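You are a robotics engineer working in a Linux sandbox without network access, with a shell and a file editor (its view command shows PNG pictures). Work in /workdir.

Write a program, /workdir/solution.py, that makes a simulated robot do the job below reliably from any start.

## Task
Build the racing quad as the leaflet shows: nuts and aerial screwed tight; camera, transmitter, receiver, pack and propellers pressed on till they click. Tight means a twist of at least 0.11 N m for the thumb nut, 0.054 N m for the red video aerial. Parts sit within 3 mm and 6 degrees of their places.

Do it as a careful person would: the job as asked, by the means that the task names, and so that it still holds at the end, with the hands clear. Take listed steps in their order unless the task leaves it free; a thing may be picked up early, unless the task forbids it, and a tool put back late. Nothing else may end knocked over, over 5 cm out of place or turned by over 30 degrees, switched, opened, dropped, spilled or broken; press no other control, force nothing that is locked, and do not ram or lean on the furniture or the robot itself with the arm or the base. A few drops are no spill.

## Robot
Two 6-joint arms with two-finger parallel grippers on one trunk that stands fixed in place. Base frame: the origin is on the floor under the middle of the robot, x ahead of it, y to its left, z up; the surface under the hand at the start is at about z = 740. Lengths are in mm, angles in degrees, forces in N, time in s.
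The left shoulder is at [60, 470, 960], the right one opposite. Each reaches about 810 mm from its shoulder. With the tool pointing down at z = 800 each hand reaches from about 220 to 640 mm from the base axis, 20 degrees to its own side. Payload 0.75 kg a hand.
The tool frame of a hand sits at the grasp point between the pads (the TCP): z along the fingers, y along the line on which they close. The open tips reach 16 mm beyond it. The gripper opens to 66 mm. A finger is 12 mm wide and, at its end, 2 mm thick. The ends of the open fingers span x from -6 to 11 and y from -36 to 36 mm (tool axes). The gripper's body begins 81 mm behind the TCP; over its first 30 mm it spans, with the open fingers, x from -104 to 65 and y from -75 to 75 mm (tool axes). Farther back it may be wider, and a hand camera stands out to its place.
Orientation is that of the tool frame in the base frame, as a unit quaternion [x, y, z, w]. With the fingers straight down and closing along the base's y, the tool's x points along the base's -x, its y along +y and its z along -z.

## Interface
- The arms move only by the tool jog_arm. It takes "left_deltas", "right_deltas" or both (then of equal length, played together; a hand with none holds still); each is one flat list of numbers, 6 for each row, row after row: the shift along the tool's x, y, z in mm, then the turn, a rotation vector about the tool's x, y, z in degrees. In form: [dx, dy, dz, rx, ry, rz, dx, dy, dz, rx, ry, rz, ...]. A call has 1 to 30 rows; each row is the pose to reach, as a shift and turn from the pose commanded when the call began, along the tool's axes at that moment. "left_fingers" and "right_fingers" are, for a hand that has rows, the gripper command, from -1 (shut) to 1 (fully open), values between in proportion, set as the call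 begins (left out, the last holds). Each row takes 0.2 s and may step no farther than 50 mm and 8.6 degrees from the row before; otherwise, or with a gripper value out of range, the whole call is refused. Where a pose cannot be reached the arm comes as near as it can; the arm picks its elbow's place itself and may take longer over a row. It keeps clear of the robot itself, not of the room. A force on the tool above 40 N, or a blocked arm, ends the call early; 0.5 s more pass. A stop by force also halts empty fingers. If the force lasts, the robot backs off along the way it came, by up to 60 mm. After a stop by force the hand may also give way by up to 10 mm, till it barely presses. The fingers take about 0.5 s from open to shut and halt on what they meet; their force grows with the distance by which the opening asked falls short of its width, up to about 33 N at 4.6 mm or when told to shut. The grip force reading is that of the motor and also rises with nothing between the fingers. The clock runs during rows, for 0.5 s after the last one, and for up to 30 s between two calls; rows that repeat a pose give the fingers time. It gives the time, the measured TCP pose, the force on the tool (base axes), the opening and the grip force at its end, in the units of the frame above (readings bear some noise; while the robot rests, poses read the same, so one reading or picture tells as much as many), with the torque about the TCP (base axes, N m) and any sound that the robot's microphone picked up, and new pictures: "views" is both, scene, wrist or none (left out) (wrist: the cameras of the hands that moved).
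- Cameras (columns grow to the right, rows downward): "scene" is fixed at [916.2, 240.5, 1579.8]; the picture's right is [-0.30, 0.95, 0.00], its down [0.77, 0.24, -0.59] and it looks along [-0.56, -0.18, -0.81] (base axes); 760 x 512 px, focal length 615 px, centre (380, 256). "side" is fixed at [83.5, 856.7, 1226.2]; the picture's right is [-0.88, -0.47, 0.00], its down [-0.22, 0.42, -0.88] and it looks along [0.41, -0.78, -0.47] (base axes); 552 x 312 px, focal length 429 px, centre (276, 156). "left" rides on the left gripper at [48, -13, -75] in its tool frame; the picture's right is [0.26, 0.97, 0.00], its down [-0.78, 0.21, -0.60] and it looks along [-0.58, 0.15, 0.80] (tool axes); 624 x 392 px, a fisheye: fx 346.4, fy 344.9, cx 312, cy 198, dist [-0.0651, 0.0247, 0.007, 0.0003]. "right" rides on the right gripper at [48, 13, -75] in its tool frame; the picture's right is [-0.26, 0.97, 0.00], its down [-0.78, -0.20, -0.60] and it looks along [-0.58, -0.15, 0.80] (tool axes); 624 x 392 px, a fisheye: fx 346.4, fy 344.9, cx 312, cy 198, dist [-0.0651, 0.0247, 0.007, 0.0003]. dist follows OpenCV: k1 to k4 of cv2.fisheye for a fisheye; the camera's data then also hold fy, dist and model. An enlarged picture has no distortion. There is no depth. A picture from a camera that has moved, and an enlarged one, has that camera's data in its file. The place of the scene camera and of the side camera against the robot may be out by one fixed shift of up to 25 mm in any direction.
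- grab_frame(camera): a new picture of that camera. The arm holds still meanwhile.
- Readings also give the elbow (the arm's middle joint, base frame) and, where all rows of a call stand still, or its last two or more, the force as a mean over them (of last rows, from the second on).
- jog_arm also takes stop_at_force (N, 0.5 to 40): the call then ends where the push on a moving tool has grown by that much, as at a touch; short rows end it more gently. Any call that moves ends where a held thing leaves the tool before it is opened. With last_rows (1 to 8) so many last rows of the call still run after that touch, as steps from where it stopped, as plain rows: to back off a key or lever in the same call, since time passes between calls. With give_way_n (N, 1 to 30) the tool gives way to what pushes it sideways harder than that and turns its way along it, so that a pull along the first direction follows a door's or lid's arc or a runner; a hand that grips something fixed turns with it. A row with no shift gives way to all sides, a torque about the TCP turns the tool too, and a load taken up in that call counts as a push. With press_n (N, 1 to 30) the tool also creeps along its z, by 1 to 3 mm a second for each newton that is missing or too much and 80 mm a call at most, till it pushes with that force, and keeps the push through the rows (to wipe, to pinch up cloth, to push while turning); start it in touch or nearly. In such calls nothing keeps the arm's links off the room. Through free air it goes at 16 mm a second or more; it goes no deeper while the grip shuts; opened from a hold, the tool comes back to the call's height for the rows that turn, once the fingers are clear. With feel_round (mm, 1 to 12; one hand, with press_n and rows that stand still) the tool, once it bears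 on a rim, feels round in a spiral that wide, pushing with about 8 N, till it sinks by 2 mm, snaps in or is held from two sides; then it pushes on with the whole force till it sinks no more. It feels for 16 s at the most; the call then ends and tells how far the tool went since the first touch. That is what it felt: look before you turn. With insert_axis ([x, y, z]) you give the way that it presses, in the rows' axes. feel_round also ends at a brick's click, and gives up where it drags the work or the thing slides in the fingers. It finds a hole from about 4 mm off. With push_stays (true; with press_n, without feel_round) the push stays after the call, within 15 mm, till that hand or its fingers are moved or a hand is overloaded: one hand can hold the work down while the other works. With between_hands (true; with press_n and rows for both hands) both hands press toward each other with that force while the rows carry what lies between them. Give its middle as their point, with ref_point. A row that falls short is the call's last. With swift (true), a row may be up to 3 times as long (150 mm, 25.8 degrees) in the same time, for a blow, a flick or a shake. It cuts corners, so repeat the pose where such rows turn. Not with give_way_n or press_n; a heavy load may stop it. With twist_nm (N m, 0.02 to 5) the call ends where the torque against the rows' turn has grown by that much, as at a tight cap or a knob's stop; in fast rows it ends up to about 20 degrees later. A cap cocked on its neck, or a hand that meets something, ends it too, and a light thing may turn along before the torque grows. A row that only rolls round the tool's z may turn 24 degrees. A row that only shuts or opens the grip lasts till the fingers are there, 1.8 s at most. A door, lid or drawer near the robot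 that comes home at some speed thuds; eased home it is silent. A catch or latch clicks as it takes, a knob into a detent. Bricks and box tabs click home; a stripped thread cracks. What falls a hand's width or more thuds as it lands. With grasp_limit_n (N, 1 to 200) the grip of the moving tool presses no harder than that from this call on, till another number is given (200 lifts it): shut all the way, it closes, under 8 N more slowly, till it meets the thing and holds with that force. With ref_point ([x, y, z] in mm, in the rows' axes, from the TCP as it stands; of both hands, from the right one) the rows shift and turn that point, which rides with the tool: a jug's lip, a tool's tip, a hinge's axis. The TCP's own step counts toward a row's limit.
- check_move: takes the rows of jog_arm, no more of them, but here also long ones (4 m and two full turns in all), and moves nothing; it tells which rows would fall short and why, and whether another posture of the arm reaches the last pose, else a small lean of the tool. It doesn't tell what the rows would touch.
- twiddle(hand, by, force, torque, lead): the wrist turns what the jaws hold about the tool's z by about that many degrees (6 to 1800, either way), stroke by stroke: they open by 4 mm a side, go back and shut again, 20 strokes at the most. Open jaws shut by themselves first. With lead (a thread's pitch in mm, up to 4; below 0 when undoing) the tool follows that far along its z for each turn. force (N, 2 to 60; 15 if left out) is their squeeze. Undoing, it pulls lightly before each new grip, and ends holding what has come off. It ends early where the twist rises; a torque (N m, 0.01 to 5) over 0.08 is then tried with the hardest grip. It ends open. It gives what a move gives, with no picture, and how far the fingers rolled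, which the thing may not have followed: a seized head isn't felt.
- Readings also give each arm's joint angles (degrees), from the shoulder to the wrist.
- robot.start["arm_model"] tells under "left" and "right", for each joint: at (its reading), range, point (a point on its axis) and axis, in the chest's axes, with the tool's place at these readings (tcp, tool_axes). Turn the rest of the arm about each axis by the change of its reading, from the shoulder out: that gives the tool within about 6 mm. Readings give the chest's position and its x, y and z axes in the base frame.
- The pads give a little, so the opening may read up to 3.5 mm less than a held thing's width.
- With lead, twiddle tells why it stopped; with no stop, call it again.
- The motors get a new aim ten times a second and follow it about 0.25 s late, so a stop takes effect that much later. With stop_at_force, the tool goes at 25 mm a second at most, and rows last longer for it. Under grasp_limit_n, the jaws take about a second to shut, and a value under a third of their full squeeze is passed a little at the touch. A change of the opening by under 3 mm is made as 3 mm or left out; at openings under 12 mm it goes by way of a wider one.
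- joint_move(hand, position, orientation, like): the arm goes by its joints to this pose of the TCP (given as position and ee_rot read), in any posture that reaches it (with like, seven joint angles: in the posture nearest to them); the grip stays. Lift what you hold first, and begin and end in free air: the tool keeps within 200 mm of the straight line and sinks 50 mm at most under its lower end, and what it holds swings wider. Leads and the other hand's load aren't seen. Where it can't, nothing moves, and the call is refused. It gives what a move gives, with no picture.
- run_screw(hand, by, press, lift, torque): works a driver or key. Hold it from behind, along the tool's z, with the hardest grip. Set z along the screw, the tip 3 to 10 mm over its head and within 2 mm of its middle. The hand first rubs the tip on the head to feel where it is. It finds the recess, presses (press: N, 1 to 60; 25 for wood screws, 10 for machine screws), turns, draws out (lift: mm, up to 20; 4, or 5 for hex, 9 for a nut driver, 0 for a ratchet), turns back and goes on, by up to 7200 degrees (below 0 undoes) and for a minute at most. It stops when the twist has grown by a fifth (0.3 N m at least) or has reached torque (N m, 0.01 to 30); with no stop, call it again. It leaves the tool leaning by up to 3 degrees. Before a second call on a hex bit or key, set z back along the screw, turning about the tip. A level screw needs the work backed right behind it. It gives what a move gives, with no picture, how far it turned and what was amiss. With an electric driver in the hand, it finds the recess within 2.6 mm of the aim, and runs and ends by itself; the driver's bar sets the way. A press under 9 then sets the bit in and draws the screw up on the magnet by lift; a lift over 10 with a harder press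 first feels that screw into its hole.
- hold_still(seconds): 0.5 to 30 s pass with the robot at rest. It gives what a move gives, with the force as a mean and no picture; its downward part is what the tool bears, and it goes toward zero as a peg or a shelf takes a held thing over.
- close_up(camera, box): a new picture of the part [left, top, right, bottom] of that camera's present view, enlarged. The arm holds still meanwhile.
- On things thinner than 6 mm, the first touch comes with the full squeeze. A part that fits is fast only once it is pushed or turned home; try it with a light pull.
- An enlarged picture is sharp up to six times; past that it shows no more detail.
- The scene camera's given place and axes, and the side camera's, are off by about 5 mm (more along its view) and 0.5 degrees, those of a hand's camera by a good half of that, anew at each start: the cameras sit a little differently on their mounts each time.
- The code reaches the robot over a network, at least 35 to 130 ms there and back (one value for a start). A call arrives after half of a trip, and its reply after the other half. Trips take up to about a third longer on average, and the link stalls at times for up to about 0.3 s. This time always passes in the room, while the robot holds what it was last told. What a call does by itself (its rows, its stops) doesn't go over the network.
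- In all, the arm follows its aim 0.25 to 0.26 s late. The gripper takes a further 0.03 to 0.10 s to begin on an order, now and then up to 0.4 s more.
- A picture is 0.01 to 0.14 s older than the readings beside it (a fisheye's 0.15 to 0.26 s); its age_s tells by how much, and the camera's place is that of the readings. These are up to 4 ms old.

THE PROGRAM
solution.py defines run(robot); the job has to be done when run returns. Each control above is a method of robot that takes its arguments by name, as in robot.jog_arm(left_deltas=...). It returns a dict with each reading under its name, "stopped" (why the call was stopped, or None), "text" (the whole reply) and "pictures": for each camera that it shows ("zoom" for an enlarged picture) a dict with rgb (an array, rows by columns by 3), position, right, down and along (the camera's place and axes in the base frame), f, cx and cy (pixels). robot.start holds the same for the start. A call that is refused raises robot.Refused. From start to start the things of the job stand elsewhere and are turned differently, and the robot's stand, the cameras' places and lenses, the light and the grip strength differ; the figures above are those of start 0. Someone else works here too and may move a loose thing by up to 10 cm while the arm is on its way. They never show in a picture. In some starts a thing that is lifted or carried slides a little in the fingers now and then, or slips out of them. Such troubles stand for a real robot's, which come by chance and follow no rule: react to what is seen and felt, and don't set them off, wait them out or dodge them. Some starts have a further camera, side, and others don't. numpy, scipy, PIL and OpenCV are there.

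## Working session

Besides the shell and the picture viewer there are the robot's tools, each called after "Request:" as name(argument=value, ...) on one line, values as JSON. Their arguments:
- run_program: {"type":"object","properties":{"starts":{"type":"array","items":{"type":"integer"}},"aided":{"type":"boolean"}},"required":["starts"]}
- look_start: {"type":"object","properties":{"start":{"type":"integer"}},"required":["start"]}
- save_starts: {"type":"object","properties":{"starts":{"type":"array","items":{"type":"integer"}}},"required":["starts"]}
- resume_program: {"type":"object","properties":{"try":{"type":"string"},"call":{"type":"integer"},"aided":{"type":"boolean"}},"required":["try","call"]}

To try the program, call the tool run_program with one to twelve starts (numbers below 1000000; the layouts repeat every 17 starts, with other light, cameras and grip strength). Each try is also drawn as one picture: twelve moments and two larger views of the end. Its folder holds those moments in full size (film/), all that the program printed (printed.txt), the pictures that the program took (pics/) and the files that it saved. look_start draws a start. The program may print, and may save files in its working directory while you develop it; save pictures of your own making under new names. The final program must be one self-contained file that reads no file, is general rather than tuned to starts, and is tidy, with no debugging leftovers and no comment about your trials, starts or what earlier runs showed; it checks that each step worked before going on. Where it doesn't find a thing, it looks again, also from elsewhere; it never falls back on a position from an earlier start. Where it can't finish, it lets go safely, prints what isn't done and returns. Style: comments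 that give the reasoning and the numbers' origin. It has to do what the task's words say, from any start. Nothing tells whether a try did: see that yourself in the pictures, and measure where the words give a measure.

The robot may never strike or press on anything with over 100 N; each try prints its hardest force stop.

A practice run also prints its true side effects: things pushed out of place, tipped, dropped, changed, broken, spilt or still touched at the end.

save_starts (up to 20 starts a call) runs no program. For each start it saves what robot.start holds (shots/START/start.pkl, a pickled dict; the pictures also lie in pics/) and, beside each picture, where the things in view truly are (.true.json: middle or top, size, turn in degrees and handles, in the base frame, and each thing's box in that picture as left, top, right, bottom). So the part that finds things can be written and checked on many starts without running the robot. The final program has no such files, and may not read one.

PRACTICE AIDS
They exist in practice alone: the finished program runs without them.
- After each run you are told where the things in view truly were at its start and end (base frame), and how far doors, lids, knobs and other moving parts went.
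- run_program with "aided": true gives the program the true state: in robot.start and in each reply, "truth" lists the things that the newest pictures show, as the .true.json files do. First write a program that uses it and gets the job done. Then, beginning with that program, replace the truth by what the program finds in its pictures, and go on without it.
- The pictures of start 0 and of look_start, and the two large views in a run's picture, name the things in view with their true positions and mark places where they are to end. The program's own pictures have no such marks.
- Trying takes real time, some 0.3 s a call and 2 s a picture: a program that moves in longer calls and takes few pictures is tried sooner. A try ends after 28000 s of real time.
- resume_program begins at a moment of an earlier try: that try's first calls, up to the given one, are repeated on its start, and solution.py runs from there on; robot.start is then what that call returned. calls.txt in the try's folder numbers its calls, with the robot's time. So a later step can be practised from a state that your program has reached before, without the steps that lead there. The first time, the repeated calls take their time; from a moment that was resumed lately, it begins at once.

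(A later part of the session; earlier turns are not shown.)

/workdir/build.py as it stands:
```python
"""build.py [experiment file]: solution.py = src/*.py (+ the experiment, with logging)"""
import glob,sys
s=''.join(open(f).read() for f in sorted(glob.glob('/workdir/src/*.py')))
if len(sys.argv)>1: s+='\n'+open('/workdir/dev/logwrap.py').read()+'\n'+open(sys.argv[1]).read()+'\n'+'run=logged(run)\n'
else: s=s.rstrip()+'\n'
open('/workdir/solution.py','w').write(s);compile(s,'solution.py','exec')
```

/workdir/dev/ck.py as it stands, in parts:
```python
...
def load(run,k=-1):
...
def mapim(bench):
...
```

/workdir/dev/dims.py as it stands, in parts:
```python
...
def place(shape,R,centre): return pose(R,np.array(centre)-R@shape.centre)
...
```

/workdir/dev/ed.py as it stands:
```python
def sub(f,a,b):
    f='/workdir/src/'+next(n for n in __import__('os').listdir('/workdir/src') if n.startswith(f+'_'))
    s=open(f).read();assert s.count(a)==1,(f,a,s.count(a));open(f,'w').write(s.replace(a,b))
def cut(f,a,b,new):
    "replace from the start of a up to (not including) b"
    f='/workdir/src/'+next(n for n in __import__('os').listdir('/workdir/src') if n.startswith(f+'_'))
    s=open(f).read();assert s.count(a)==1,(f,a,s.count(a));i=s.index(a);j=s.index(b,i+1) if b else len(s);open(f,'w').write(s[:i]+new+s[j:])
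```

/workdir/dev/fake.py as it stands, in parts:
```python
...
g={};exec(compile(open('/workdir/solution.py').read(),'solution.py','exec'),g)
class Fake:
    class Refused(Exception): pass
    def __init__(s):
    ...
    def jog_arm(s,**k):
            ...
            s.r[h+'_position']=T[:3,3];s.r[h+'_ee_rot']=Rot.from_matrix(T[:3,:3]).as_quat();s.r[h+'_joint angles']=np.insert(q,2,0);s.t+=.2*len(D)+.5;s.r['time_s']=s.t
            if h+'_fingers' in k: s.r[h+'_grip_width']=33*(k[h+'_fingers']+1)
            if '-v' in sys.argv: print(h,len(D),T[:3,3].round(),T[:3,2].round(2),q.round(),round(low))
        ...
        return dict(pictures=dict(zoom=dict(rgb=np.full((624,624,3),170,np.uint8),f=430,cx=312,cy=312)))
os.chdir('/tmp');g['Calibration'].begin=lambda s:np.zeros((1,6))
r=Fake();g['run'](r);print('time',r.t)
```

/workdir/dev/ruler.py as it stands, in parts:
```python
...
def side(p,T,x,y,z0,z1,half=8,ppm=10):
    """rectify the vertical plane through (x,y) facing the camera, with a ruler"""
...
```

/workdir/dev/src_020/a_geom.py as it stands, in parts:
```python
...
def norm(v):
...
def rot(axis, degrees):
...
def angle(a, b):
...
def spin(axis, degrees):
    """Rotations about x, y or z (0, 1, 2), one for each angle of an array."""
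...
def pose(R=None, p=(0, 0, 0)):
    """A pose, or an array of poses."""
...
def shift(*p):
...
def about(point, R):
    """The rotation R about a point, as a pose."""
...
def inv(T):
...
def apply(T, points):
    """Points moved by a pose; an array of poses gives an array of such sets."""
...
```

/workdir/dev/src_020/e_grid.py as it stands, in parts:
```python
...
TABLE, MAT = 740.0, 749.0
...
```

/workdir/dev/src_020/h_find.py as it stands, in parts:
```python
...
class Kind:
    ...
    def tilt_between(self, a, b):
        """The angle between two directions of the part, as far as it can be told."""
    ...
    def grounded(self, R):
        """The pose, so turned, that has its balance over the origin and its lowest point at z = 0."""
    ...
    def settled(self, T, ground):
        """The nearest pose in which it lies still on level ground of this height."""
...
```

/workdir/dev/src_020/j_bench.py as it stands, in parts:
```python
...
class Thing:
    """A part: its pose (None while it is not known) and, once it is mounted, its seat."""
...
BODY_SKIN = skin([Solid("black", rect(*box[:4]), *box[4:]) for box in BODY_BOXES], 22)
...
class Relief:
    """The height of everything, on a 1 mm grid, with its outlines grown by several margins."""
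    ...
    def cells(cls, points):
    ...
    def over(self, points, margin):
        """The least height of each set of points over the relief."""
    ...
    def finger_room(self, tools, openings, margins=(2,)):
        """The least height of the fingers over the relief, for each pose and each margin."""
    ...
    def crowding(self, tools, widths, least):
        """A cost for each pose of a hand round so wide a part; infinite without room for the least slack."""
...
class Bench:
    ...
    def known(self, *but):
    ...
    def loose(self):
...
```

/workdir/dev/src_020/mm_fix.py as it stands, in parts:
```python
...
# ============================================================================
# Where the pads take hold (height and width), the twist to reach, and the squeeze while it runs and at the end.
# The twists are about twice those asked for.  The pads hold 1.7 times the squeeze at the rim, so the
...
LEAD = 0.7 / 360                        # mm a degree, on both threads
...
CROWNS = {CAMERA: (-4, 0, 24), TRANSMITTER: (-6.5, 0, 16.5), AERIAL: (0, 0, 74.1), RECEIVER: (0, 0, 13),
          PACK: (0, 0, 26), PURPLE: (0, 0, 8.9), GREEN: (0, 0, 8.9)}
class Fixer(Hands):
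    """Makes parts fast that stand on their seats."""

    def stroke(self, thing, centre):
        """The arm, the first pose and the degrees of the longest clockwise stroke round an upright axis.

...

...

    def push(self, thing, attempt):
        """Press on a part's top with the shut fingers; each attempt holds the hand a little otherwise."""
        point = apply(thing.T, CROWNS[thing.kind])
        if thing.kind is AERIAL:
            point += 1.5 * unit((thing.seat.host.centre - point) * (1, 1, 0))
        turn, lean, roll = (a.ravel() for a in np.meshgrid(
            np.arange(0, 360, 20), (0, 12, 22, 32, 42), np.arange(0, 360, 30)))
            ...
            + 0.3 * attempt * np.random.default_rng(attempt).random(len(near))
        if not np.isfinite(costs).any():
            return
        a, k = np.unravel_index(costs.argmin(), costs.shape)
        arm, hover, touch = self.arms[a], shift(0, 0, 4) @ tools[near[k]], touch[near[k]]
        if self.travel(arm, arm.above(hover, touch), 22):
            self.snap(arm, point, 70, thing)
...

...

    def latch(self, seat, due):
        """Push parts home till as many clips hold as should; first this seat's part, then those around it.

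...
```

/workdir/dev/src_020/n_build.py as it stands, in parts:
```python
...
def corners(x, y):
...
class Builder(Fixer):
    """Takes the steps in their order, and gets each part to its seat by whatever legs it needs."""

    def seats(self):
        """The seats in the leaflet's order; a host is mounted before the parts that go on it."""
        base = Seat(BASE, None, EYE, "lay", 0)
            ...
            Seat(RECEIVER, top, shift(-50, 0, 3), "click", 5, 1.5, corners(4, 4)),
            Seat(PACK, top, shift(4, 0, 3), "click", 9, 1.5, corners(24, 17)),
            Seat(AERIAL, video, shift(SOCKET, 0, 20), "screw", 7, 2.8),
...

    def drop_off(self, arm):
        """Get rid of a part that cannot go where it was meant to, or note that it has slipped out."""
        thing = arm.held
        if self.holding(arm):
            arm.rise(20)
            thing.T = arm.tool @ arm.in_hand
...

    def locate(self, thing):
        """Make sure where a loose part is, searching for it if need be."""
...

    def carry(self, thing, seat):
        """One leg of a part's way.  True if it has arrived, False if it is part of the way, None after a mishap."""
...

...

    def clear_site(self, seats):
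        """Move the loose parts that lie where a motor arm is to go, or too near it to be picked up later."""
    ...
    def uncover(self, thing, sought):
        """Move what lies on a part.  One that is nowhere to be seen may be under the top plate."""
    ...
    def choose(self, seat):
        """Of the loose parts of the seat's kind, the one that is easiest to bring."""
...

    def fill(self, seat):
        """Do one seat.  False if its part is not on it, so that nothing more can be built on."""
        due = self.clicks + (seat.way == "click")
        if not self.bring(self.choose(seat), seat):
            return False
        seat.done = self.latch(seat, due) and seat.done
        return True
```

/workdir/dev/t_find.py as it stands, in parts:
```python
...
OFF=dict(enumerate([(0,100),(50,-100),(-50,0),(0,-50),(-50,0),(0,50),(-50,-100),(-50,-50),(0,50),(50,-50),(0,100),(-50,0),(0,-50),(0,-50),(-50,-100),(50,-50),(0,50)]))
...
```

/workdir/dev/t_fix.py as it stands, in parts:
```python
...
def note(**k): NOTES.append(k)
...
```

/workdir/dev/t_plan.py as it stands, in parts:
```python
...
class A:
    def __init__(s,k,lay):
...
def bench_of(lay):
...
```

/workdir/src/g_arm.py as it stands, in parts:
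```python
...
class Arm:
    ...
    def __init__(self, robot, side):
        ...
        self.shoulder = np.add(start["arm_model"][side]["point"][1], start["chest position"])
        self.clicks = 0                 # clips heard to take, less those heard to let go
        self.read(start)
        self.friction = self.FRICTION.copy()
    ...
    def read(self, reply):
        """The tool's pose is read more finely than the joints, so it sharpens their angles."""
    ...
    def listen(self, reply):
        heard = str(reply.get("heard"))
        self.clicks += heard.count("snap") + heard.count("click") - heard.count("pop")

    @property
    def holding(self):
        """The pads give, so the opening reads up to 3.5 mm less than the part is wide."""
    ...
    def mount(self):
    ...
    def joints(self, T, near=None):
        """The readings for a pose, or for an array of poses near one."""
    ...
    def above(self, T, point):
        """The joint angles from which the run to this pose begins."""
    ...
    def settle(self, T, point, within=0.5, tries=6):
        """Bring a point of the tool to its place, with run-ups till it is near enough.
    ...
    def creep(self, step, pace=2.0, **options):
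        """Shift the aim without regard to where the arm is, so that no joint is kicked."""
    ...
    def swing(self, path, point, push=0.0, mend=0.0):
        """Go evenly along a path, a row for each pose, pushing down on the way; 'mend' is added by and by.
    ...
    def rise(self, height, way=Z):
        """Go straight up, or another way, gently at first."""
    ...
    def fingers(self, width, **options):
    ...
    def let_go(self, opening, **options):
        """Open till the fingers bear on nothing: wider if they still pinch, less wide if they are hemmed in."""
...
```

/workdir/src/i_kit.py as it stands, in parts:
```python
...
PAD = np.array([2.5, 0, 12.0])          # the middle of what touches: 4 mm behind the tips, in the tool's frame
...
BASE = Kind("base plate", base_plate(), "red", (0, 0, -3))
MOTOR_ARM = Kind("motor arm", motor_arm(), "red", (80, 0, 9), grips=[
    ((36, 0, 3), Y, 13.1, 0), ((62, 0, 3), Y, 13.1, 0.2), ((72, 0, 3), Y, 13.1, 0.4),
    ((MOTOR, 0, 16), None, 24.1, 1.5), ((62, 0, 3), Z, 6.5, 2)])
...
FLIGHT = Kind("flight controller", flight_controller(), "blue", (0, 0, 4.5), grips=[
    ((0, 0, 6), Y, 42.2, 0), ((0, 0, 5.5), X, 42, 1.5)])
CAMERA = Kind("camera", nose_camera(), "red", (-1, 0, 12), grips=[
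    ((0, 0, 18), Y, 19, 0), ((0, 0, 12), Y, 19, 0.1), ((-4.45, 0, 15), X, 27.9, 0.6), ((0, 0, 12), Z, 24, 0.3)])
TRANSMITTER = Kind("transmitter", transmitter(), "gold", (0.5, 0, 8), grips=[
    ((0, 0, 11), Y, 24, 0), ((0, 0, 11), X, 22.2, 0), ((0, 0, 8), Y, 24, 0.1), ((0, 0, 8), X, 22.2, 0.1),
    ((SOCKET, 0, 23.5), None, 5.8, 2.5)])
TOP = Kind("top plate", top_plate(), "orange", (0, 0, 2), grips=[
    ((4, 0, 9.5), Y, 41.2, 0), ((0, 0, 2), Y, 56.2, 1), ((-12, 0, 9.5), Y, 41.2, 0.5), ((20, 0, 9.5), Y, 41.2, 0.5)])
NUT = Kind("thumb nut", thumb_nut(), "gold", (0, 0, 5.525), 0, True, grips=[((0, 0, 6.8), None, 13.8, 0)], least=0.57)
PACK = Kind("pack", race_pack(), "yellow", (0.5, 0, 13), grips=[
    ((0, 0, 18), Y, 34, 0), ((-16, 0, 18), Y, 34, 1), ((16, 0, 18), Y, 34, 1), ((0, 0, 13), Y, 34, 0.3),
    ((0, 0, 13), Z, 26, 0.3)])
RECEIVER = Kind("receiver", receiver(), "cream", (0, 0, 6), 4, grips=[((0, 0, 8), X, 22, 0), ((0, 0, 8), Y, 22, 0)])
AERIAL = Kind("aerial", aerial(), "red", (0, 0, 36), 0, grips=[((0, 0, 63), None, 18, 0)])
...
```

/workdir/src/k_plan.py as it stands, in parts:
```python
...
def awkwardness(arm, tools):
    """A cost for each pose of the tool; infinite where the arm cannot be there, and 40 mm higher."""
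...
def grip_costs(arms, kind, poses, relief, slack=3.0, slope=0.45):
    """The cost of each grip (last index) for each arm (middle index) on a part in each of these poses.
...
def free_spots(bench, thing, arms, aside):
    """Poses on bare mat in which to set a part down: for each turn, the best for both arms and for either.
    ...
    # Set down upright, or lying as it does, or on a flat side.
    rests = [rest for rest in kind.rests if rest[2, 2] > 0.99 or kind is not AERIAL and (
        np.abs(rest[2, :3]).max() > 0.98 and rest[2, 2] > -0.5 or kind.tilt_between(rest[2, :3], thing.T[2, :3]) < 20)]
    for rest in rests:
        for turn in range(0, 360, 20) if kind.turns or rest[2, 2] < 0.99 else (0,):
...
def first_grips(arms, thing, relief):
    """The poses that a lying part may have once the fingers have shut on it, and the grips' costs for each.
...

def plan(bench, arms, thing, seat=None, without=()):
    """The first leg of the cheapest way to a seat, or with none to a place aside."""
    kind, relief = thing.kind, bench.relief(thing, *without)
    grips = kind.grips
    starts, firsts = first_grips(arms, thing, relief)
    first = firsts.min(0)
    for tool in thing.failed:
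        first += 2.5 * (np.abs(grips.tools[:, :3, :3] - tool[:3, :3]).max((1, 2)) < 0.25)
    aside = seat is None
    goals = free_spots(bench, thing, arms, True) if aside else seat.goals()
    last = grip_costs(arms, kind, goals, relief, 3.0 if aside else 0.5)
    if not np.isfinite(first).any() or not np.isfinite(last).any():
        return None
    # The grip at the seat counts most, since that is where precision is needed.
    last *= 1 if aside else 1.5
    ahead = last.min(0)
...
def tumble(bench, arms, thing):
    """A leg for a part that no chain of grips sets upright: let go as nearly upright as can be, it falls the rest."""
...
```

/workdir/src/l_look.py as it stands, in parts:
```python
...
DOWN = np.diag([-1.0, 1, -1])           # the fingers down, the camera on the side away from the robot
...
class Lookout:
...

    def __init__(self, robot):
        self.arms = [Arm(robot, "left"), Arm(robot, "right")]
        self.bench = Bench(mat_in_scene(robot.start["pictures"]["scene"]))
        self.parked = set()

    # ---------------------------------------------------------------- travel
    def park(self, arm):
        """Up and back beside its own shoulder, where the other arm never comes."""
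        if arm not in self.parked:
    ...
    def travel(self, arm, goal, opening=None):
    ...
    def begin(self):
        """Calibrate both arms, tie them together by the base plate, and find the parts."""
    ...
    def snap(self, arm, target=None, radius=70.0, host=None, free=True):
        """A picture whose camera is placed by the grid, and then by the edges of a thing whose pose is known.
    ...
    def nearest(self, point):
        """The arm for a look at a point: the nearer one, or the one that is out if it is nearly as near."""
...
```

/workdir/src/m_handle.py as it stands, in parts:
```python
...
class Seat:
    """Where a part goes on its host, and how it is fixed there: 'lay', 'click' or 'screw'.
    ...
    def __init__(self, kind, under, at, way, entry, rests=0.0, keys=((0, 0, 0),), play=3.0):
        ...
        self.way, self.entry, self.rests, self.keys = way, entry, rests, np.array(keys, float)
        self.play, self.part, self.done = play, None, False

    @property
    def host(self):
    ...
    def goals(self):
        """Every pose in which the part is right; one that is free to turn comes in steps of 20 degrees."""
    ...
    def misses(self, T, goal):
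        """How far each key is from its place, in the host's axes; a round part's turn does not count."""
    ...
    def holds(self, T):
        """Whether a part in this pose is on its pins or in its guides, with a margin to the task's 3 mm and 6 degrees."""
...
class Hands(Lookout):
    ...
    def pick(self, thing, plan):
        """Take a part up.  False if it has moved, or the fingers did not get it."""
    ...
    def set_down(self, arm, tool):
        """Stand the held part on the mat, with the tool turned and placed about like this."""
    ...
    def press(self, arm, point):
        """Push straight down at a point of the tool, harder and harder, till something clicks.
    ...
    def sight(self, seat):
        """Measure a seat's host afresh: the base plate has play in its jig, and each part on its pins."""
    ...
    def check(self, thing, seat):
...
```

```bash
cd /workdir && cat > /tmp/e.py <<'E'
exec(open('/workdir/dev/ed.py').read())
cut('mm','# Where the pads take hold','LEAD =','''# Where the pads take hold (height and width), the degrees from the thread's start to its seat, the degrees from
# flat to flat, the twist that counts as a load, and the squeeze while it runs and at the end.
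# The nut is tightened till the hardest grip rides over its corners, and the aerial till 15 N slip on its head,
# which takes twice the twist asked for.
Thread = collections.namedtuple("Thread", "height width degrees facet load running tightening")
THREADS = {NUT: Thread(8.6, 13.8, 2150, 45, 0.2, 15, 200), AERIAL: Thread(63, 18, 1440, 5, 0.07, 13, 15)}
''')
cut('mm','    def stroke(self','    def push(self','''    def stroke(self, thing, centre, longest):
        """The arm, the first pose and the degrees of the best clockwise stroke round an upright axis.

        The far threads are out of reach with the fingers straight down.  There the hand leans,
        and the whole arm carries it round the axis.
        """
        thread, leans, turns = THREADS[thing.kind], np.arange(-45, 46, 5), np.arange(0, -360, -5)
        R = spin(2, turns) @ spin(1, leans)[:, None] @ DOWN
        # For long strokes an upright hand has the part on its last joint's very axis, so that no other joint moves.
        # That is near the pads' edge, and a tight part would roll out there.
        on_axis = ((leans == 0) & (longest > 180))[:, None, None, None]
        relief, choices = self.bench.relief(thing), []
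        for arm in self.arms:
            tools = np.where(on_axis, pose(R, centre - R @ (PAD * Z)) @ arm.calibration.flange,
                             pose(R, centre - R @ PAD)).reshape(-1, 4, 4)
            cost = awkwardness(arm, tools)
            free = cost < 9
            free[free] = np.isfinite(relief.crowding(tools[free], np.full(free.sum(), thread.width), 2))
            grid = free.reshape(R.shape[:2])
            degrees = 5 * np.cumprod([np.roll(grid, -k, 1) for k in range(longest // 5 + 1)], 0).sum(0) - 5
            # Shutting pads turn a nut on to its next flat, so a stroke may end a little short of one.
            gain = (degrees + 0.25 * thread.facet) // thread.facet * thread.facet
            worth = (gain * (1 + (leans == 0))[:, None] - 1.5 * np.abs(leans)[:, None]).ravel() \\
                - 2 * np.where(free, cost, np.inf)
            best = worth.argmax()
            choices.append((worth[best] - 15 * (arm in self.parked), arm, tools[best],
                            min(degrees.ravel()[best], gain.ravel()[best])))
        return max(choices, key=lambda choice: choice[0])[1:]

    def screw(self, thing, seat, careful):
        """Turn a part on its thread, stroke by stroke, counting the degrees that are left.

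        It runs freely till 90 degrees or so are left.  Then it goes on carefully, in steps of 15 degrees, and
        lets go as soon as the pads slip, for they would drag the quad.  True once three grips have slipped at once.
        """
        thread = THREADS[thing.kind]
        centre = apply(seat.host.T, seat.at[:3, 3]) + thread.height * Z
        arm, tool, stroke = self.stroke(thing, centre, 90 if careful else 315)
        pad, opening = apply(inv(tool), centre), thread.width + 9
        note(what='stroke', side=arm.side, lean=angle(tool[:3, 2], -Z), degrees=stroke)

        def poses(first, last):
            """The tool every 6 degrees at most, sinking with the thread."""
            turns = np.linspace(first, last, int(abs(last - first) / 6.01) + 2)
            heights = LEAD * np.maximum(seat.left - np.maximum(turns - first, 0), 0)
            R = spin(2, -turns)
            return pose(R, centre + heights[:, None] * Z - R @ centre) @ tool

        if stroke < 30 or not self.travel(arm, arm.above(poses(0, 0)[0], pad), opening):
            return False
        self.snap(arm, centre, 60, seat.host)
        turned, slips, mend, arm.held_width = 0, 0, np.zeros(6), thread.width
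        while slips < 3 and seat.left > (-400 if careful else 105):
            start = poses(turned, turned)[0]
            miss = apply(arm.tool, pad) - apply(start, pad)
            if (norm(miss[:2]) > 2.2 or abs(miss[2]) > 2.2) and not arm.settle(start, pad, 0.7, 3):
                break
            arm.fingers(0, grasp_limit_n=thread.tightening if careful else thread.running)
            first, narrowest, slipped = turned, arm.width, False
            while turned < stroke and arm.holding and not slipped and not arm.reply["stopped"]:
                step = min(15 if careful else (seat.left - 60) // thread.facet * thread.facet, stroke - turned)
                arm.swing(arm.joints(poses(turned, turned + step), tool), pad, 0 if careful else 4)
                turned, narrowest = turned + step, min(narrowest, arm.width)
                seat.left -= step if careful else round(step / thread.facet) * thread.facet
                # Riding over a nut's corner forces the fingers apart, by up to 1 mm.
                slipped = arm.width > narrowest + 0.35 or arm.twist > -tool[2, 2] * thread.load
                note(what='turn', left=seat.left, step=step, twist=arm.twist / -tool[2, 2], width=arm.width, force=arm.force, miss=miss,
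                     off=apply(arm.tool, pad) - centre - LEAD * max(seat.left, 0) * Z, slipped=slipped, slips=slips)
                if not careful:
                    break
            slips = (slips * (turned - first <= 45) + 1) * (careful and slipped and seat.left < 0)
            gripped = arm.holding and not arm.reply["stopped"]
            arm.let_go(opening)
            if not gripped:
                break
            if slips < 3 and seat.left > (-400 if careful else 105):
                # After a slip the next grip begins where the flats lie against the pads.
                again = (turned - 15) % thread.facet if careful and slipped and stroke > 70 else 0
                back = arm.joints(poses(turned, again), tool)
                arm.swing(back, pad, 0, mend)
                mend += 0.5 * np.clip(back[-1] - arm.q, -0.6, 0.6) * (np.abs(back[-1] - back[0]) > 0.5)
                turned = again
        arm.let_go(opening, grasp_limit_n=200)
        arm.rise(35)
        thing.T = shift(0, 0, LEAD * max(seat.left, 0)) @ seat.nearest(thing.T)
        return slips >= 3 if careful else seat.left <= 105

    def fasten(self, thing, seat):
        """Screw a part down tight.  False if it is not on its thread."""
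        for _ in range(4):
            seat.done = (seat.left <= 105 or self.screw(thing, seat, False)) and self.screw(thing, seat, True)
            if seat.done:
                break
            self.sight(seat)
            if not self.check(thing, seat):
                return False
            if seat.left <= -400:
                # The count has run out.  A part that has not sunk has missed its thread; else the count was off.
                height = seat.misses(thing.T, seat.nearest(thing.T))[0, 2]
                if height > seat.rests - 0.8 + 1.3 * (self.clicks < self.due):
                    seat.left = None
                    return False
                seat.left = max(height - 1.3, 0) / LEAD
        return True

''')
cut('mm','    def latch(self',None,'''    def latch(self, seat):
        """Push parts home till as many clips hold as are due; first this seat's part, then those around it.

        The aerial is a long lever on the transmitter, whose clip mostly lets go while the aerial is screwed on.
        """
        clipped = [thing for thing in self.bench.things if thing.seat and thing.kind in CROWNS]
        clipped = [thing for thing in clipped if thing.seat is not seat
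                   and not any(other.seat.host is thing for other in clipped)]
        clipped.sort(key=lambda thing: norm(thing.centre - seat.part.centre))
        own = [seat.part] * (3 if seat.way == "click" or seat.kind is AERIAL else 0)
        for attempt, thing in enumerate(own + clipped * (not own)):
            if self.clicks >= self.due:
                break
            arm = self.push(thing, attempt)
            note(what='push', clicks=self.clicks, due=self.due)
            if arm and thing.kind is AERIAL:
                self.due = self.clicks
        return self.clicks >= self.due


''')
sub('mm','''        """Press on a part's top with the shut fingers; each attempt holds the hand a little otherwise."""
''','''        """Press on a part's top with the shut fingers; each attempt holds the hand a little otherwise.

        True if the push was made.
        """
''')
sub('mm','''        if not np.isfinite(costs).any():
            return
''','''        if not np.isfinite(costs).any():
            return False
''')
cut('mm','        if self.travel(arm, arm.above(hover, touch), 22):','    @property','''        if not self.travel(arm, arm.above(hover, touch), 22):
            return False
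        self.snap(arm, point, 70, thing)
        arm.fingers(0)
        there = arm.settle(hover, touch, 0.8, 4)
        if there:
            arm.creep((point - apply(arm.tool, touch) - Z) * Z)
            self.press(arm, touch)
            there = abs(apply(arm.tool, touch) - point)[2] < 6
        arm.rise(30)
        return there

''')
sub('mm','''            arm = self.push(thing, attempt)
            note(what='push', clicks=self.clicks, due=self.due)
            if arm and thing.kind is AERIAL:
''','''            pushed = self.push(thing, attempt)
            note(what='push', clicks=self.clicks, due=self.due)
            if pushed and thing.kind is AERIAL:
''')
sub('mm','''    """Makes parts fast that stand on their seats."""
''','''    """Makes parts fast that stand on their seats."""

    due = 0                             # how many clips should hold by now
''')
sub('m','self.play, self.part, self.done = play, None, False','''self.play, self.part, self.done = play, None, False
        self.left = None                # on a thread, the degrees still to turn''')
# builder
sub('n','Seat(PACK, top, shift(4, 0, 3), "click", 9, 1.5, corners(24, 17)),','Seat(PACK, top, shift(4, 0, 3), "click", 9, 6.8, corners(24, 17), 1.0),')
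sub('n','''        if self.holding(arm):
            arm.rise(20)''','''        if arm.holding:
            arm.rise(20)''')
cut('n','    def carry(self','    def clear_site(','''    def make_room(self, thing, seat, depth):
        """With no way for a part, move the neighbour without which there would be one."""
        places = [thing.centre] + ([apply(seat.host.T, seat.at[:3, 3])] if seat else [])
        others = sorted((other for other in self.bench.loose() if other is not thing),
                        key=lambda other: min(norm(other.centre - place) for place in places) - other.shape.radius)
        blockers = [other for other in others[:4] if plan(self.bench, self.arms, thing, seat, [other])]
        return depth < 2 and any(self.bring(other, depth=depth + 1) for other in blockers or others[:1 - depth])

    def carry(self, thing, seat, leg):
        """One leg of a part's way.  True if it has arrived, False if it is part of the way, None after a mishap."""
        note(what='leg', kind=thing.kind.name, seat=bool(seat), side=leg.arm.side, cost=leg.cost, direct=leg.direct)
        if not self.pick(thing, leg):
            return None
        arm, grip = leg.arm, thing.kind.grips.tools[leg.grip]
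        if seat and leg.direct:
            seat.left = None
        if self.mount(arm, seat, leg.goal) if seat and leg.direct else self.set_down(arm, leg.goal @ grip):
            return leg.direct
        if arm.holding:
            thing.failed.append(grip)
        self.drop_off(arm)
        return None

    def confirm(self, thing, seat, clicked):
        """Make sure that a part is on its seat, screwing it down if it is of that kind."""
        if seat.way == "screw":
            seat.left = THREADS[thing.kind].degrees if seat.left is None else seat.left
            return self.fasten(thing, seat)
        seat.done = clicked or self.check(thing, seat)
        return seat.done

    def bring(self, thing, seat=None, anew=False, depth=0):
        """Take a part to a seat, or with no seat to a place aside; if 'anew', even one that is on its seat."""
        troubles, unseen, stuck = 0, 0, 0
        for k in range(24):
            if troubles > 9 or unseen > 2 or stuck > 2:
                break
            try:
                if seat:
                    self.uncover(thing, unseen)
                    if troubles or seat.host.kind is not BASE and not k:
                        self.sight(seat)
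                if not self.locate(thing):
                    unseen += 1
                    continue
                # A part that slipped out over its seat may have fallen into place.
                clicks, arrived = self.clicks, seat and not anew and seat.holds(thing.T)
                if not arrived:
                    leg = plan(self.bench, self.arms, thing, seat) or tumble(self.bench, self.arms, thing)
                    if not leg:
                        note(what='noplan', kind=thing.kind.name)
                        stuck += 1 if self.make_room(thing, seat, depth) else 2
                        continue
                    arrived, anew = self.carry(thing, seat, leg), False
                if arrived and (not seat or self.confirm(thing, seat, seat.way == "click" and self.clicks > clicks)):
                    if seat:
                        thing.seat, seat.part = seat, thing
                    return True
                anew = bool(arrived) and seat.way == "screw" and seat.left is None
                troubles += arrived is not False
            except self.mishaps as error:
                print("A move with the", thing.kind.name, "failed:", repr(error))
                note(what='error', trace=__import__('traceback').format_exc())
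                troubles += 3
                self.free_hands()
        return False

    def free_hands(self):
        for arm in self.arms:
            if arm.held:
                self.drop_off(arm)

''')
cut('n','    def fill(self',None,'''    def fill(self, seat):
        """Do one seat.  False if its part is not on it, so that nothing more can be built on."""
        thing, self.due = self.choose(seat), self.clicks + (seat.way == "click")
        for attempt in range(3):
            thing.seat = None
            if not self.bring(thing, seat, attempt > 0):
                return False
            # A part that does not click under the fingertips either is taken off and put on anew.
            if self.latch(seat):
                return True
            if seat.way != "click":
                break
        seat.done = False
        return True

    def build(self):
        if self.begin():
            self.to_do = self.seats()
            self.clear_site(self.to_do[:4])
            all(self.fill(seat) for seat in self.to_do)

    def leave(self):
        """Set down what is held, and take the hands away."""
        self.free_hands()
        for arm in self.arms:
            self.park(arm)


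def run(robot):
    builder = Builder(robot)
    for step in (builder.build, builder.leave):
        try:
            step()
        except builder.mishaps as error:
            print("Broken off:", repr(error))
    undone = [seat.name for seat in builder.to_do if not seat.done] if builder.to_do else ["everything"]
    print("Not done: " + ", ".join(undone) if undone else "The quad is built.")
''')
sub('n','''    def seats(self):
''','''    def __init__(self, robot):
        super().__init__(robot)
        self.to_do = []
        # A refused call, or a sum that fails for want of edges or of reach, need not end the build.
        self.mishaps = (robot.Refused, ValueError, IndexError, cv2.error)

    def seats(self):
''')
E
python3 /tmp/e.py && grep -n "self.holding\|\.lag\b\|_trail\|\.short\b" src/*.py; python3 build.py && cat dev/ck.py && sed -n 1,30p dev/t_plan.py
```

```text
exec(open('/workdir/dev/show.py').read().split("if __name__")[0])
exec(open('/workdir/dev/logwrap.py').read())
class _Dummy: n=0
_R[0]=_Dummy()
def load(run,k=-1):
    fs=sorted(glob.glob(f'/workdir/runs/{run}*/ckpt_*.pkl'),key=lambda f:int(f.split('_')[-1][:-4]))
    f=fs[k] if k<20 else next(f for f in fs if f.endswith(f'_{k}.pkl'));print(f);return restore(f)
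def mapim(bench):
    h=bench.heights(bench.known());im=np.dstack([np.clip((h-735)*5,0,255)]*3).astype(np.uint8);im[...,1]+=(bench.bare*50).astype(np.uint8)*(im[...,1]<200)
    m=(bench.middle-Relief.LOW).astype(int);return np.ascontiguousarray(im[m[0]-220:m[0]+200,max(m[1]-480,0):m[1]+480])
exec(open('/workdir/dev/t_find.py').read().split("if __name__")[0])
class A:
    def __init__(s,k,lay):
        s.side=('left','right')[k];s.shoulder=np.array([60,470.*(1-2*k),960]);s.mount=S[lay]['mount'][k];s.calibration=Calibration(s.shoulder,s.mount);s.calibration.x=S[lay]['x'][k]
def bench_of(lay):
    fr,found=pickle.load(open(f'dev/found/found{lay}.pkl','rb'));B=Bench(fr[:2,3],fr)
    for n,T,q in found: next(t for t in B.things if t.kind.name==n and t.T is None).T=B.rested(next(k for k in KIT if k.name==n),T,3.5)
    f=f'/tmp/clutter{lay}.pkl'
    if not os.path.exists(f):
        B.note_clutter(load(lay)[0]);pickle.dump((B.ground,B.bare),open(f,'wb'))
    B.ground,B.bare=pickle.load(open(f,'rb'));return B,[A(0,lay),A(1,lay)]
THR=9
def yaws(T,n=24): return T@pose(spin(2,np.arange(n)*360/n))
def steps(B):
    b=B.base.T
    for sx,sy in SIGNS: yield MOTOR_ARM,(b@pose(rot(Z,heading((sx,sy))),(sx*STACK,sy*STACK,0)))[None]
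    for k,p in ((CONTROLLER,(0,0,5)),(FLIGHT,(0,0,14)),(TRANSMITTER,(TAIL_SEAT,0,0)),(CAMERA,(NOSE_SEAT,0,0)),(TOP,(0,0,29))): yield k,(b@shift(p))[None]
    for sx,sy in SIGNS: G=yaws(b@shift(sx*POST_X,sy*POST_Y,32),1);yield NUT,np.r_[G,G@NUT.likes[1]]
    yield RECEIVER,yaws(b@shift(-50,0,32),4)
    yield PACK,(b@shift(4,0,32))[None]
    yield AERIAL,yaws(b@shift(76.8,0,18),1)
    for sx,sy in SIGNS: yield PURPLE if sx==sy else GREEN,yaws(b@shift(sx*82.4,sy*82.4,22.1))
if __name__=='__main__':
  for lay in map(int,sys.argv[1:]):
    B,arms=bench_of(lay);t0=time.time();out=[]
    for kind,goals in steps(B):
        C=[t for t in B.things if t.kind is kind and t.T is not None and t.seat is None]
        if not C: out.append(kind.name[:5]+' unseen');continue
        th=min(C,key=lambda t:norm(t.centre-goals[0][:3,3]));txt=''
        for leg in range(5):
```

```bash
cd /workdir && cat > /tmp/e.py <<'E'
exec(open('/workdir/dev/ed.py').read())
sub('g','''        self.clicks = 0                 # clips heard to take, less those heard to let go
''','''        self.snaps, self.pops = 0, 0    # clips heard to take, and to let go
''')
sub('g','''        self.clicks += heard.count("snap") + heard.count("click") - heard.count("pop")
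''','''        self.snaps += heard.count("snap") + heard.count("click")
        self.pops += heard.count("pop")

    @property
    def clicks(self):
        return self.snaps - self.pops
''')
sub('mm','''                if height > seat.rests - 0.8 + 1.3 * (self.clicks < self.due):''','''                if height > seat.rests - 0.5:''')
cut('mm','    @property\n    def clicks','        clipped = [thing for thing in self.bench','''    @property
    def clicks(self):
        return sum(arm.clicks for arm in self.arms)

    @property
    def pops(self):
        return sum(arm.pops for arm in self.arms)

    def latch(self, seat, popped):
        """Push parts home till as many clips hold as are due: this seat's part, then after a pop those around it.

        The aerial is a long lever on the transmitter, whose clip mostly lets go while the aerial is screwed on.
        """
''')
sub('mm','own + clipped * (not own)','own + clipped * popped')
cut('n','    def fill(self','    def build(','''    def fill(self, seat):
        """Do one seat.  False if its part is not on it, so that nothing more can be built on."""
        thing, pops = self.choose(seat), self.pops
        self.due = self.clicks + (seat.way == "click")
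        for attempt in range(3):
            thing.seat = None
            if not self.bring(thing, seat, attempt > 0):
                return False
            if self.latch(seat, self.pops > pops):
                return True
            # A part that stays high under the fingertips' push is taken off and put on anew.
            if seat.way != "click" or self.check(thing, seat) and seat.misses(thing.T, seat.nearest(thing.T))[0, 2] < 0.8:
                break
        seat.done = False
        return True

''')
E
python3 /tmp/e.py && python3 build.py && cat > dev/t_fix.py <<'E'
exec(open('/workdir/dev/t_plan.py').read().split("THR=9")[0])
src=open('/workdir/dev/fake.py').read();g=globals();Rot=Rotation
exec(src[src.index('class Fake'):src.index("os.chdir")])
NOTES=[]
def note(**k): NOTES.append(k)
class F2(Fake):
    n=0;w=0
    def jog_arm(s,**k):
        s.n+=1;r=Fake.jog_arm(s,**k)
        for h in ('left','right'): r[h+'_grip_width']=max(r[h+'_grip_width'],s.w)
        return r
def builder(lay):
    B,A_=bench_of(lay);r=F2();b=Builder(r);b.bench=B
    for a,f in zip(b.arms,A_): a.calibration=f.calibration;a.calibration.x[33:36]=0
    b.snap=lambda *a,**k:None
    return b,r
def put(b,s):
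    th=next(t for t in b.bench.things if t.kind is s.kind and not t.seat);th.T=s.goals()[0];th.seat=s;s.part=th;return th
if __name__=='__main__':
  for lay in map(int,sys.argv[1:]):
    b,r=builder(lay);seats=b.seats();out=[];t0=time.time()
    for i,s in enumerate(seats):
        th=put(b,s)
        if s.way=='screw':
            th.seat=None;c=apply(s.host.T,s.at[:3,3])+THREADS[s.kind].height*Z;o=f'{s.name[:1]}{i}:'
            for L in (315,90):
                arm,tool,deg=b.stroke(th,c,L);o+=f'{arm.side[0]}{angle(tool[:3,2],-Z):.0f}/{deg:.0f},'
            if s.kind is AERIAL:
                keep=THREADS[AERIAL];THREADS[AERIAL]=keep._replace(height=9,width=11.8)
                arm,tool,deg=b.stroke(th,c-54*Z,315);o+=f'foot{arm.side[0]}{angle(tool[:3,2],-Z):.0f}/{deg:.0f}';THREADS[AERIAL]=keep
            out.append(o)
            if '-s' in os.environ.get('O',''):
                r.w=THREADS[s.kind].width-1;n,t=r.n,r.t;s.left=THREADS[s.kind].degrees;a=b.screw(th,s,False);c=s.left;b.screw(th,s,True);out[-1]+=f'({a},{c},{s.left},{r.n-n},{r.t-t:.0f}s)';r.w=0
            th.seat=s;th.T=s.goals()[0]
        if s.kind in CROWNS and '-p' in os.environ.get('O',''):
            pr=[];b.press=lambda arm,p:pr.append((arm.side[0],angle(arm.tool[:3,2],-Z),apply(inv(th.T),apply(arm.tool,p))));b.push(th,0)
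            out.append(f'P{s.name[:3]}:'+(f'{pr[0][0]}{pr[0][1]:.0f}' if pr else 'NONE'))
    print(lay,OFF[lay],' '.join(out),round(time.time()-t0),flush=True)
E
O=- python3 dev/t_fix.py 9 1 10 6 12 2 0 2>&1 | cut -c1-200; O=-s-p python3 dev/t_fix.py 15 | cut -c1-400
```

```text
9 (50, -50) t9:r0/315,r0/90, t10:r0/315,r0/90, t11:r20/80,r20/80, t12:r35/80,r35/80, a15:r40/95,r35/85,footl45/-5 1
1 (50, -100) t9:r0/315,r0/90, t10:r0/315,r0/90, t11:r25/125,r15/80, t12:r25/80,r25/80, a15:r40/110,r30/90,footl45/-5 1
10 (0, 100) t9:l0/315,l0/90, t10:l0/315,l0/90, t11:l20/125,l10/80, t12:l0/315,l0/90, a15:l25/125,l15/85,footl10/25 1
6 (-50, -100) t9:r0/315,r0/90, t10:r0/315,r0/90, t11:r0/315,r0/90, t12:r0/315,r0/90, a15:r10/155,r5/90,footr0/70 1
12 (0, -50) t9:r0/315,r0/90, t10:r0/315,r0/90, t11:r20/125,r10/80, t12:r20/80,r20/80, a15:r35/110,r30/90,footl45/-5 1
2 (-50, 0) t9:r0/315,r0/90, t10:l0/315,l0/90, t11:r20/125,r15/80, t12:l20/125,l15/80, a15:l40/115,l30/90,footl45/-5 1
0 (0, 100) t9:l0/315,l0/90, t10:l0/315,l0/90, t11:l20/125,l15/80, t12:l5/125,l0/35, a15:l30/125,l20/90,footl10/10 1
15 (50, -50) Ptra:r32 Pcam:r0 t9:r0/315,r0/90,(True,80,-460,113,287s) t10:r0/315,r0/90,(True,80,-460,123,315s) t11:r20/80,r20/80,(True,80,-400,156,312s) t12:r35/80,r35/80,(True,80,-400,156,327s) Prec:r12 Ppac:r12 a15:r40/95,r40/90,footl45/-5(True,60,-480,125,285s) Paer:r32 Ppur:r0 Pgre:r12 Pgre:r22 Ppur:l32 7
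```

```bash
cd /workdir && python3 - <<'E'
exec(open('/workdir/dev/ed.py').read())
sub('mm','worth = (gain * (1 + (leans == 0))[:, None] - 1.5','worth = (gain * (1 + on_axis[..., 0, 0]) - 1.5')
E
cat > /tmp/a.py <<'E'
exec(open('/workdir/dev/ck.py').read())
b,seats=load('020_start3',0)
B=b.bench;fc=next(t for t in B.things if t.kind is FLIGHT)
print(fc.T.round(2),B.base.T[:3,3]);print([(t.kind.name,(t.centre-fc.centre).round()) for t in B.loose() if norm(t.centre-fc.centre)<110])
r=B.relief(fc)
for sl in (3,2,1):
    c=grip_costs(b.arms,FLIGHT,fc.T[None],r,sl);print(sl,c.min())
st,f=first_grips(b.arms,fc,r);print(f.min((1,2)))
p=plan(B,b.arms,fc);print(p and p.cost);p=plan(B,b.arms,fc,seats[5]);print(p and p.cost)
im=mapim(B);c=(fc.centre[:2]-B.middle+(220,480)).astype(int);cv2.imwrite('pics/m.png',cv2.resize(im[max(c[0]-90,0):c[0]+90,c[1]-130:c[1]+130],None,fx=3,fy=3,interpolation=0))
E
python3 /tmp/a.py; grep -a "flight" runs/020_start3/printed.txt | head -20
```

```text
/workdir/runs/020_start3/ckpt_46.pkl
[[ -0.91   0.42   0.   632.04]
 [ -0.42  -0.91   0.    40.29]
 [  0.    -0.     1.   749.  ]
 [  0.     0.     0.     1.  ]] [500.14 -60.11 757.53]
[('flight controller', array([0., 0., 0.])), ('speed controller', array([-107.,   14.,    0.]))]
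3 inf
2 inf
1 inf
[inf inf inf inf inf]
None
None
flight controller False None 53
flight controller False None 59
flight controller False None 65
flight controller False None 71
flight controller False None 77
flight controller False None 83
flight controller False None 89
flight controller False None 95
```

```bash
cd /workdir && cat > /tmp/a.py <<'E'
exec(open('/workdir/dev/ck.py').read())
b,seats=load('020_start3',0)
B=b.bench;fc=next(t for t in B.things if t.kind is FLIGHT);r=B.relief(fc);G=FLIGHT.grips
print([a.calibration.shoulder+a.calibration.x[27:30] for a in b.arms],B.middle)
for turn in (0,14,-14,28,-28):
  T=about(fc.centre,rot(Z,turn))@fc.T;tools=T@G.tools;ok=(tools[:,2,2]<-.6)&(abs(tools[:,2,1])<.45)&np.isfinite(G.costs)
  for a in b.arms:
    aw=awkwardness(a,tools);m=ok&np.isfinite(aw)
    if m.any():
        t=tools[m];body=r.over(apply(t,BODY_SKIN),7);fr=r.finger_room(t,G.widths[m]+6)[0]
        print(turn,a.side,m.sum(),[(int(np.degrees(np.arccos(-x[2,2]))),round(float(f),1),int(bd),round(float(c),1)) for x,f,bd,c in zip(t,fr,body,aw[m])][:9])
c=Relief.cells(fc.centre+np.array([(x,y,0) for x in range(-40,41,10) for y in range(-40,41,10)]));print((r.maps[2].take(c)-749).reshape(9,9).astype(int))
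E
python3 /tmp/a.py
```

```text
/workdir/runs/020_start3/ckpt_46.pkl
[array([ 67.21, 459.55, 960.49]), array([  82.73, -479.45,  958.51])] [500.14 -60.11]
14 left 6 [(39, -0.6, -1, 1.7), (49, -0.7, -27, 3.0), (49, -0.7, 4, 5.1), (39, -0.6, 21, 3.2), (44, 0.7, -13, 2.2), (44, 0.7, 14, 3.8)]
28 left 2 [(39, -0.6, 13, 3.1), (44, 0.7, 5, 4.4)]
[[ 0  0  0  0  0  0  0  0  0]
 [ 0  0  0  0  0  0  0  0  0]
 [ 0  0  0  0  0  0  0  0  0]
 [ 0  0  0  0  0  0  0  0  0]
 [ 0  0  0  0  0  0  0  0  0]
 [ 0  0  0  0  0  0  0  0  0]
 [ 0  0  0  0  0  0  0  0  0]
 [-9 -9 -9 -9 -9 -9 -9 -9 -9]
 [-2 -2 -2 -2 -2 -2 -2 -2 -2]]
```

```bash
cd /workdir && python3 - <<'E'
exec(open('/workdir/dev/ed.py').read())
sub('k','''def plan(bench, arms, thing, seat=None, without=()):
    """The first leg of the cheapest way to a seat, or with none to a place aside."""
    kind, relief = thing.kind, bench.relief(thing, *without)
    grips = kind.grips
    starts, firsts = first_grips(arms, thing, relief)
''','''def plan(bench, arms, thing, seat=None, without=()):
    """The first leg of the cheapest way to a seat, or with none to a place aside.

    If there is no other way, the fingertips may just touch down as they take the part.
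    """
    heights = bench.heights(bench.known(thing, *without))
    relief = Relief(heights)
    return first_leg(bench, arms, thing, seat, relief, relief) \\
        or first_leg(bench, arms, thing, seat, relief, Relief(heights - 2))


def first_leg(bench, arms, thing, seat, relief, around):
    kind, grips = thing.kind, thing.kind.grips
    starts, firsts = first_grips(arms, thing, around)
''')
E
cat > /tmp/a.py <<'E'
exec(open('/workdir/dev/ck.py').read())
b,seats=load('020_start3',0)
B=b.bench;fc=next(t for t in B.things if t.kind is FLIGHT)
def d(p): 
    if not p: return None
    g=p.start@th.kind.grips.tools[p.grip];h=p.goal@th.kind.grips.tools[p.grip]
    return (round(float(p.cost),1),p.arm.side,p.direct,'lean %.0f->%.0f'%(angle(g[:3,2],-Z),angle(h[:3,2],-Z)),'tilt %.0f'%angle(p.goal[:3,2],Z),'yz %.2f'%h[2,1],p.goal[:3,3].round())
th=fc;print(d(plan(B,b.arms,fc)),d(plan(B,b.arms,fc,seats[5])))
for kind,R in ((PACK,rot(X,90)),(PACK,rot(X,-90)),(PACK,rot(X,180)),(TOP,rot(X,180)),(FLIGHT,rot(X,180)),(RECEIVER,rot(X,180)),(AERIAL,rot(X,90)),(MOTOR_ARM,rot(X,180)),(CAMERA,rot(X,180)),(TRANSMITTER,rot(X,120))):
    th=next(t for t in B.things if t.kind is kind);keep=th.T;sp=free_spots(B,th,b.arms,False)[0]
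    th.T=kind.settled(shift(sp[:3,3])@pose(rot(Z,40)@R),MAT);s=next(s for s in seats if s.kind is kind)
    for k in (8,6):
        seats[k].part=Thing(seats[k].kind,seats[k].goals()[0])
    t=time.time();p=plan(B,b.arms,th,s);print(kind.name,round(angle(th.T[:3,2],Z)),d(p),'tumble',None if p else d(tumble(B,b.arms,th)),round(time.time()-t,1));th.T=keep
E
python3 /tmp/a.py
```

```text
/workdir/runs/020_start3/ckpt_46.pkl
(16.0, 'left', False, 'lean 45->35', 'tilt 10', 'yz -0.00', array([409.,  30., 749.])) (18.1, 'left', False, 'lean 45->25', 'tilt 20', 'yz -0.00', array([412.,  31., 749.]))
pack 90 None tumble (5.5, 'right', False, 'lean 10->51', 'tilt 40', 'yz 0.77', array([402.,  43., 760.])) 4.1
pack 90 None tumble (5.4, 'left', False, 'lean 10->51', 'tilt 40', 'yz -0.77', array([402.,  56., 760.])) 3.7
pack 180 None tumble (10.2, 'right', False, 'lean 50->50', 'tilt 80', 'yz 0.00', array([409.,  18., 791.])) 8.2
top plate 0 (0.2, 'right', True, 'lean 10->10', 'tilt 0', 'yz -0.01', array([500., -60., 787.])) tumble None 0.1
flight controller 180 None tumble (6.2, 'left', False, 'lean 5->45', 'tilt 130', 'yz -0.00', array([407.,  66., 771.])) 3.9
receiver 180 (14.2, 'left', False, 'lean 25->45', 'tilt 110', 'yz 0.00', array([393., 113., 763.])) tumble None 0.9
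aerial 87 None tumble None 0.7
motor arm 166 (27.2, 'right', False, 'lean 14->14', 'tilt 166', 'yz 0.00', array([ 426., -135.,  756.])) tumble None 3.4
camera 180 (13.3, 'right', False, 'lean 30->40', 'tilt 110', 'yz 0.00', array([ 376., -170.,  763.])) tumble None 2.4
transmitter 129 (19.4, 'right', False, 'lean 19->20', 'tilt 90', 'yz 0.00', array([ 392., -180.,  761.])) tumble None 4.3
```

```bash
cd /workdir && python3 - <<'E'
exec(open('/workdir/dev/ed.py').read())
sub('k','''    rests = [rest for rest in kind.rests if rest[2, 2] > 0.99 or kind is not AERIAL and (
        np.abs(rest[2, :3]).max() > 0.98 and rest[2, 2] > -0.5 or kind.tilt_between(rest[2, :3], thing.T[2, :3]) < 20)]
''','''    rests = [rest for rest in kind.rests if rest[2, 2] > 0.99 or kind.tilt_between(rest[2, :3], thing.T[2, :3]) < 20
             or kind is not AERIAL and np.abs(rest[2, :3]).max() > 0.98 and rest[2, 2] > -0.5]
''')
E
cat > /tmp/a.py <<'E'
exec(open('/workdir/dev/t_fix.py').read().split("if __name__=='__main__':\n  for lay")[0])
for lay in (0,9,2,6):
    b,r=builder(lay);seats=b.seats();B=b.bench
    for s in seats[:15]: put(b,s)
    th=next(t for t in B.things if t.kind is AERIAL);T0=th.T;out=[]
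    sp=free_spots(B,th,b.arms,False)[0]
    for T in [T0]+[AERIAL.settled(shift(sp[:3,3])@pose(rot(Z,y)@rot(X,90)),MAT) for y in (40,160,280)]:
        th.T=T;o=''
        for k in range(4):
            p=plan(B,b.arms,th,seats[15])
            if not p: o+='NONE';break
            g=AERIAL.grips.tools[p.grip];o+=f'{p.arm.side[0]}{angle((p.start@g)[:3,2],-Z):.0f}>{angle((p.goal@g)[:3,2],-Z):.0f}(t{angle(p.goal[:3,2],Z):.0f},c{p.cost:.0f},ray{angle(g[2,:3],(48,0,-75)-PAD):.0f}) ';th.T=p.goal
            if p.direct: break
        out.append(o)
    print(lay,' | '.join(out))
E
python3 /tmp/a.py
```

```text
0 r10>10(t0,c5,ray18) l20>20(t0,c2,ray48)  | r45>45(t0,c13,ray17) l30>30(t0,c3,ray58)  | NONE | l38>50(t0,c9,ray22) Traceback (most recent call last):
  File "/tmp/a.py", line 3, in <module>
    b,r=builder(lay);seats=b.seats();B=b.bench
        ~~~~~~~^^^^^
  File "<string>", line 13, in builder
  File "<string>", line 5, in __init__
IndexError: only integers, slices (`:`), ellipsis (`...`), numpy.newaxis (`None`) and integer or boolean arrays are valid indices
```

```bash
cd /workdir && python3 - <<'E'
exec(open('/workdir/dev/ed.py').read())
sub('k','''    rests = [rest for rest in kind.rests if rest[2, 2] > 0.99 or kind.tilt_between(rest[2, :3], thing.T[2, :3]) < 20
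             or kind is not AERIAL and np.abs(rest[2, :3]).max() > 0.98 and rest[2, 2] > -0.5]
''','''    rests = [rest for rest in kind.rests if rest[2, 2] > 0.99
             or kind is not AERIAL and np.abs(rest[2, :3]).max() > 0.98 and rest[2, 2] > -0.5]
    lying = kind.grounded(kind.settled(thing.T, 0)[:3, :3])
    rests += [lying] * all(angle(rest[2, :3], lying[2, :3]) > 8 for rest in rests)
''')
E
sed -i 's/g=AERIAL.grips.tools\[p.grip\]/gg=AERIAL.grips.tools[p.grip]/; s/@g)/@gg)/g; s/angle(g\[2/angle(gg[2/' /tmp/a.py; python3 /tmp/a.py; sed -n 30,50p dev/t_plan.py
```

```text
0 r10>10(t0,c5,ray18) l20>20(t0,c2,ray48)  | r12>12(t87,c9,ray108) l38>50(t0,c5,ray22)  | r28>28(t87,c14,ray87) l38>50(t0,c5,ray22)  | l38>50(t0,c9,ray22) 
9 r30>30(t0,c3,ray58)  | NONE | NONE | r38>50(t0,c5,ray22) 
2 r20>20(t0,c2,ray48)  | r10>10(t87,c10,ray62) r38>50(t0,c5,ray22)  | l10>10(t87,c9,ray62) l38>50(t0,c5,ray22)  | l10>10(t87,c8,ray62) l38>50(t0,c5,ray22) 
6 r10>10(t0,c0,ray18)  | l34>34(t87,c13,ray87) r38>50(t0,c5,ray22)  | l38>50(t0,c6,ray22)  | NONE
        for leg in range(5):
            p=plan(B,arms,th,goals)
            if p is None:
                rel=B.relief(th);txt+=' NONE(%s%s)'%('' if np.isfinite(grip_costs(arms,kind,th.T[None],rel)).any() else 'pick','' if np.isfinite(grip_costs(arms,kind,goals,rel)).any() else 'seat');break
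            G=kind.grips.tools[p.grip];B.vacate(th);txt+='~'*(turn_of(inv(th.T)@p.start)>1)+f"{p.arm.side[0]}{angle((th.T@G)[:3,2],-Z):.0f}>{angle((p.goal@G)[:3,2],-Z):.0f}"+('b' if kind.grips.costs[p.grip]>=1 else '')+' '
            if leg==0: c=p.cost
            if p.direct: txt+=f'c{c:.0f}';break
            r=min(kind.rests,key=lambda r:kind.tilt_between(r[2,:3],p.goal[2,:3]));T=p.goal
            up=min((l[:3,:3]@r[2,:3] for l in kind.likes),key=lambda u:angle(u,T[2,:3])) if kind.turns or abs(r[2,2])>.9 else unit(T[2,:3]*[1,1,0])
            T=about(apply(T,kind.balance),align(T[:3,:3]@up,Z))@T;th.T=shift(0,0,MAT-apply(T,kind.shape.vertices)[:,2].min())@T
        th.T=p.goal if p else goals[0];th.seat=1
        if p is None or c>THR: out.append(kind.name[:3]+':'+txt)
    print(lay,OFF[lay],' | '.join(out),round(time.time()-t0),flush=True)
```

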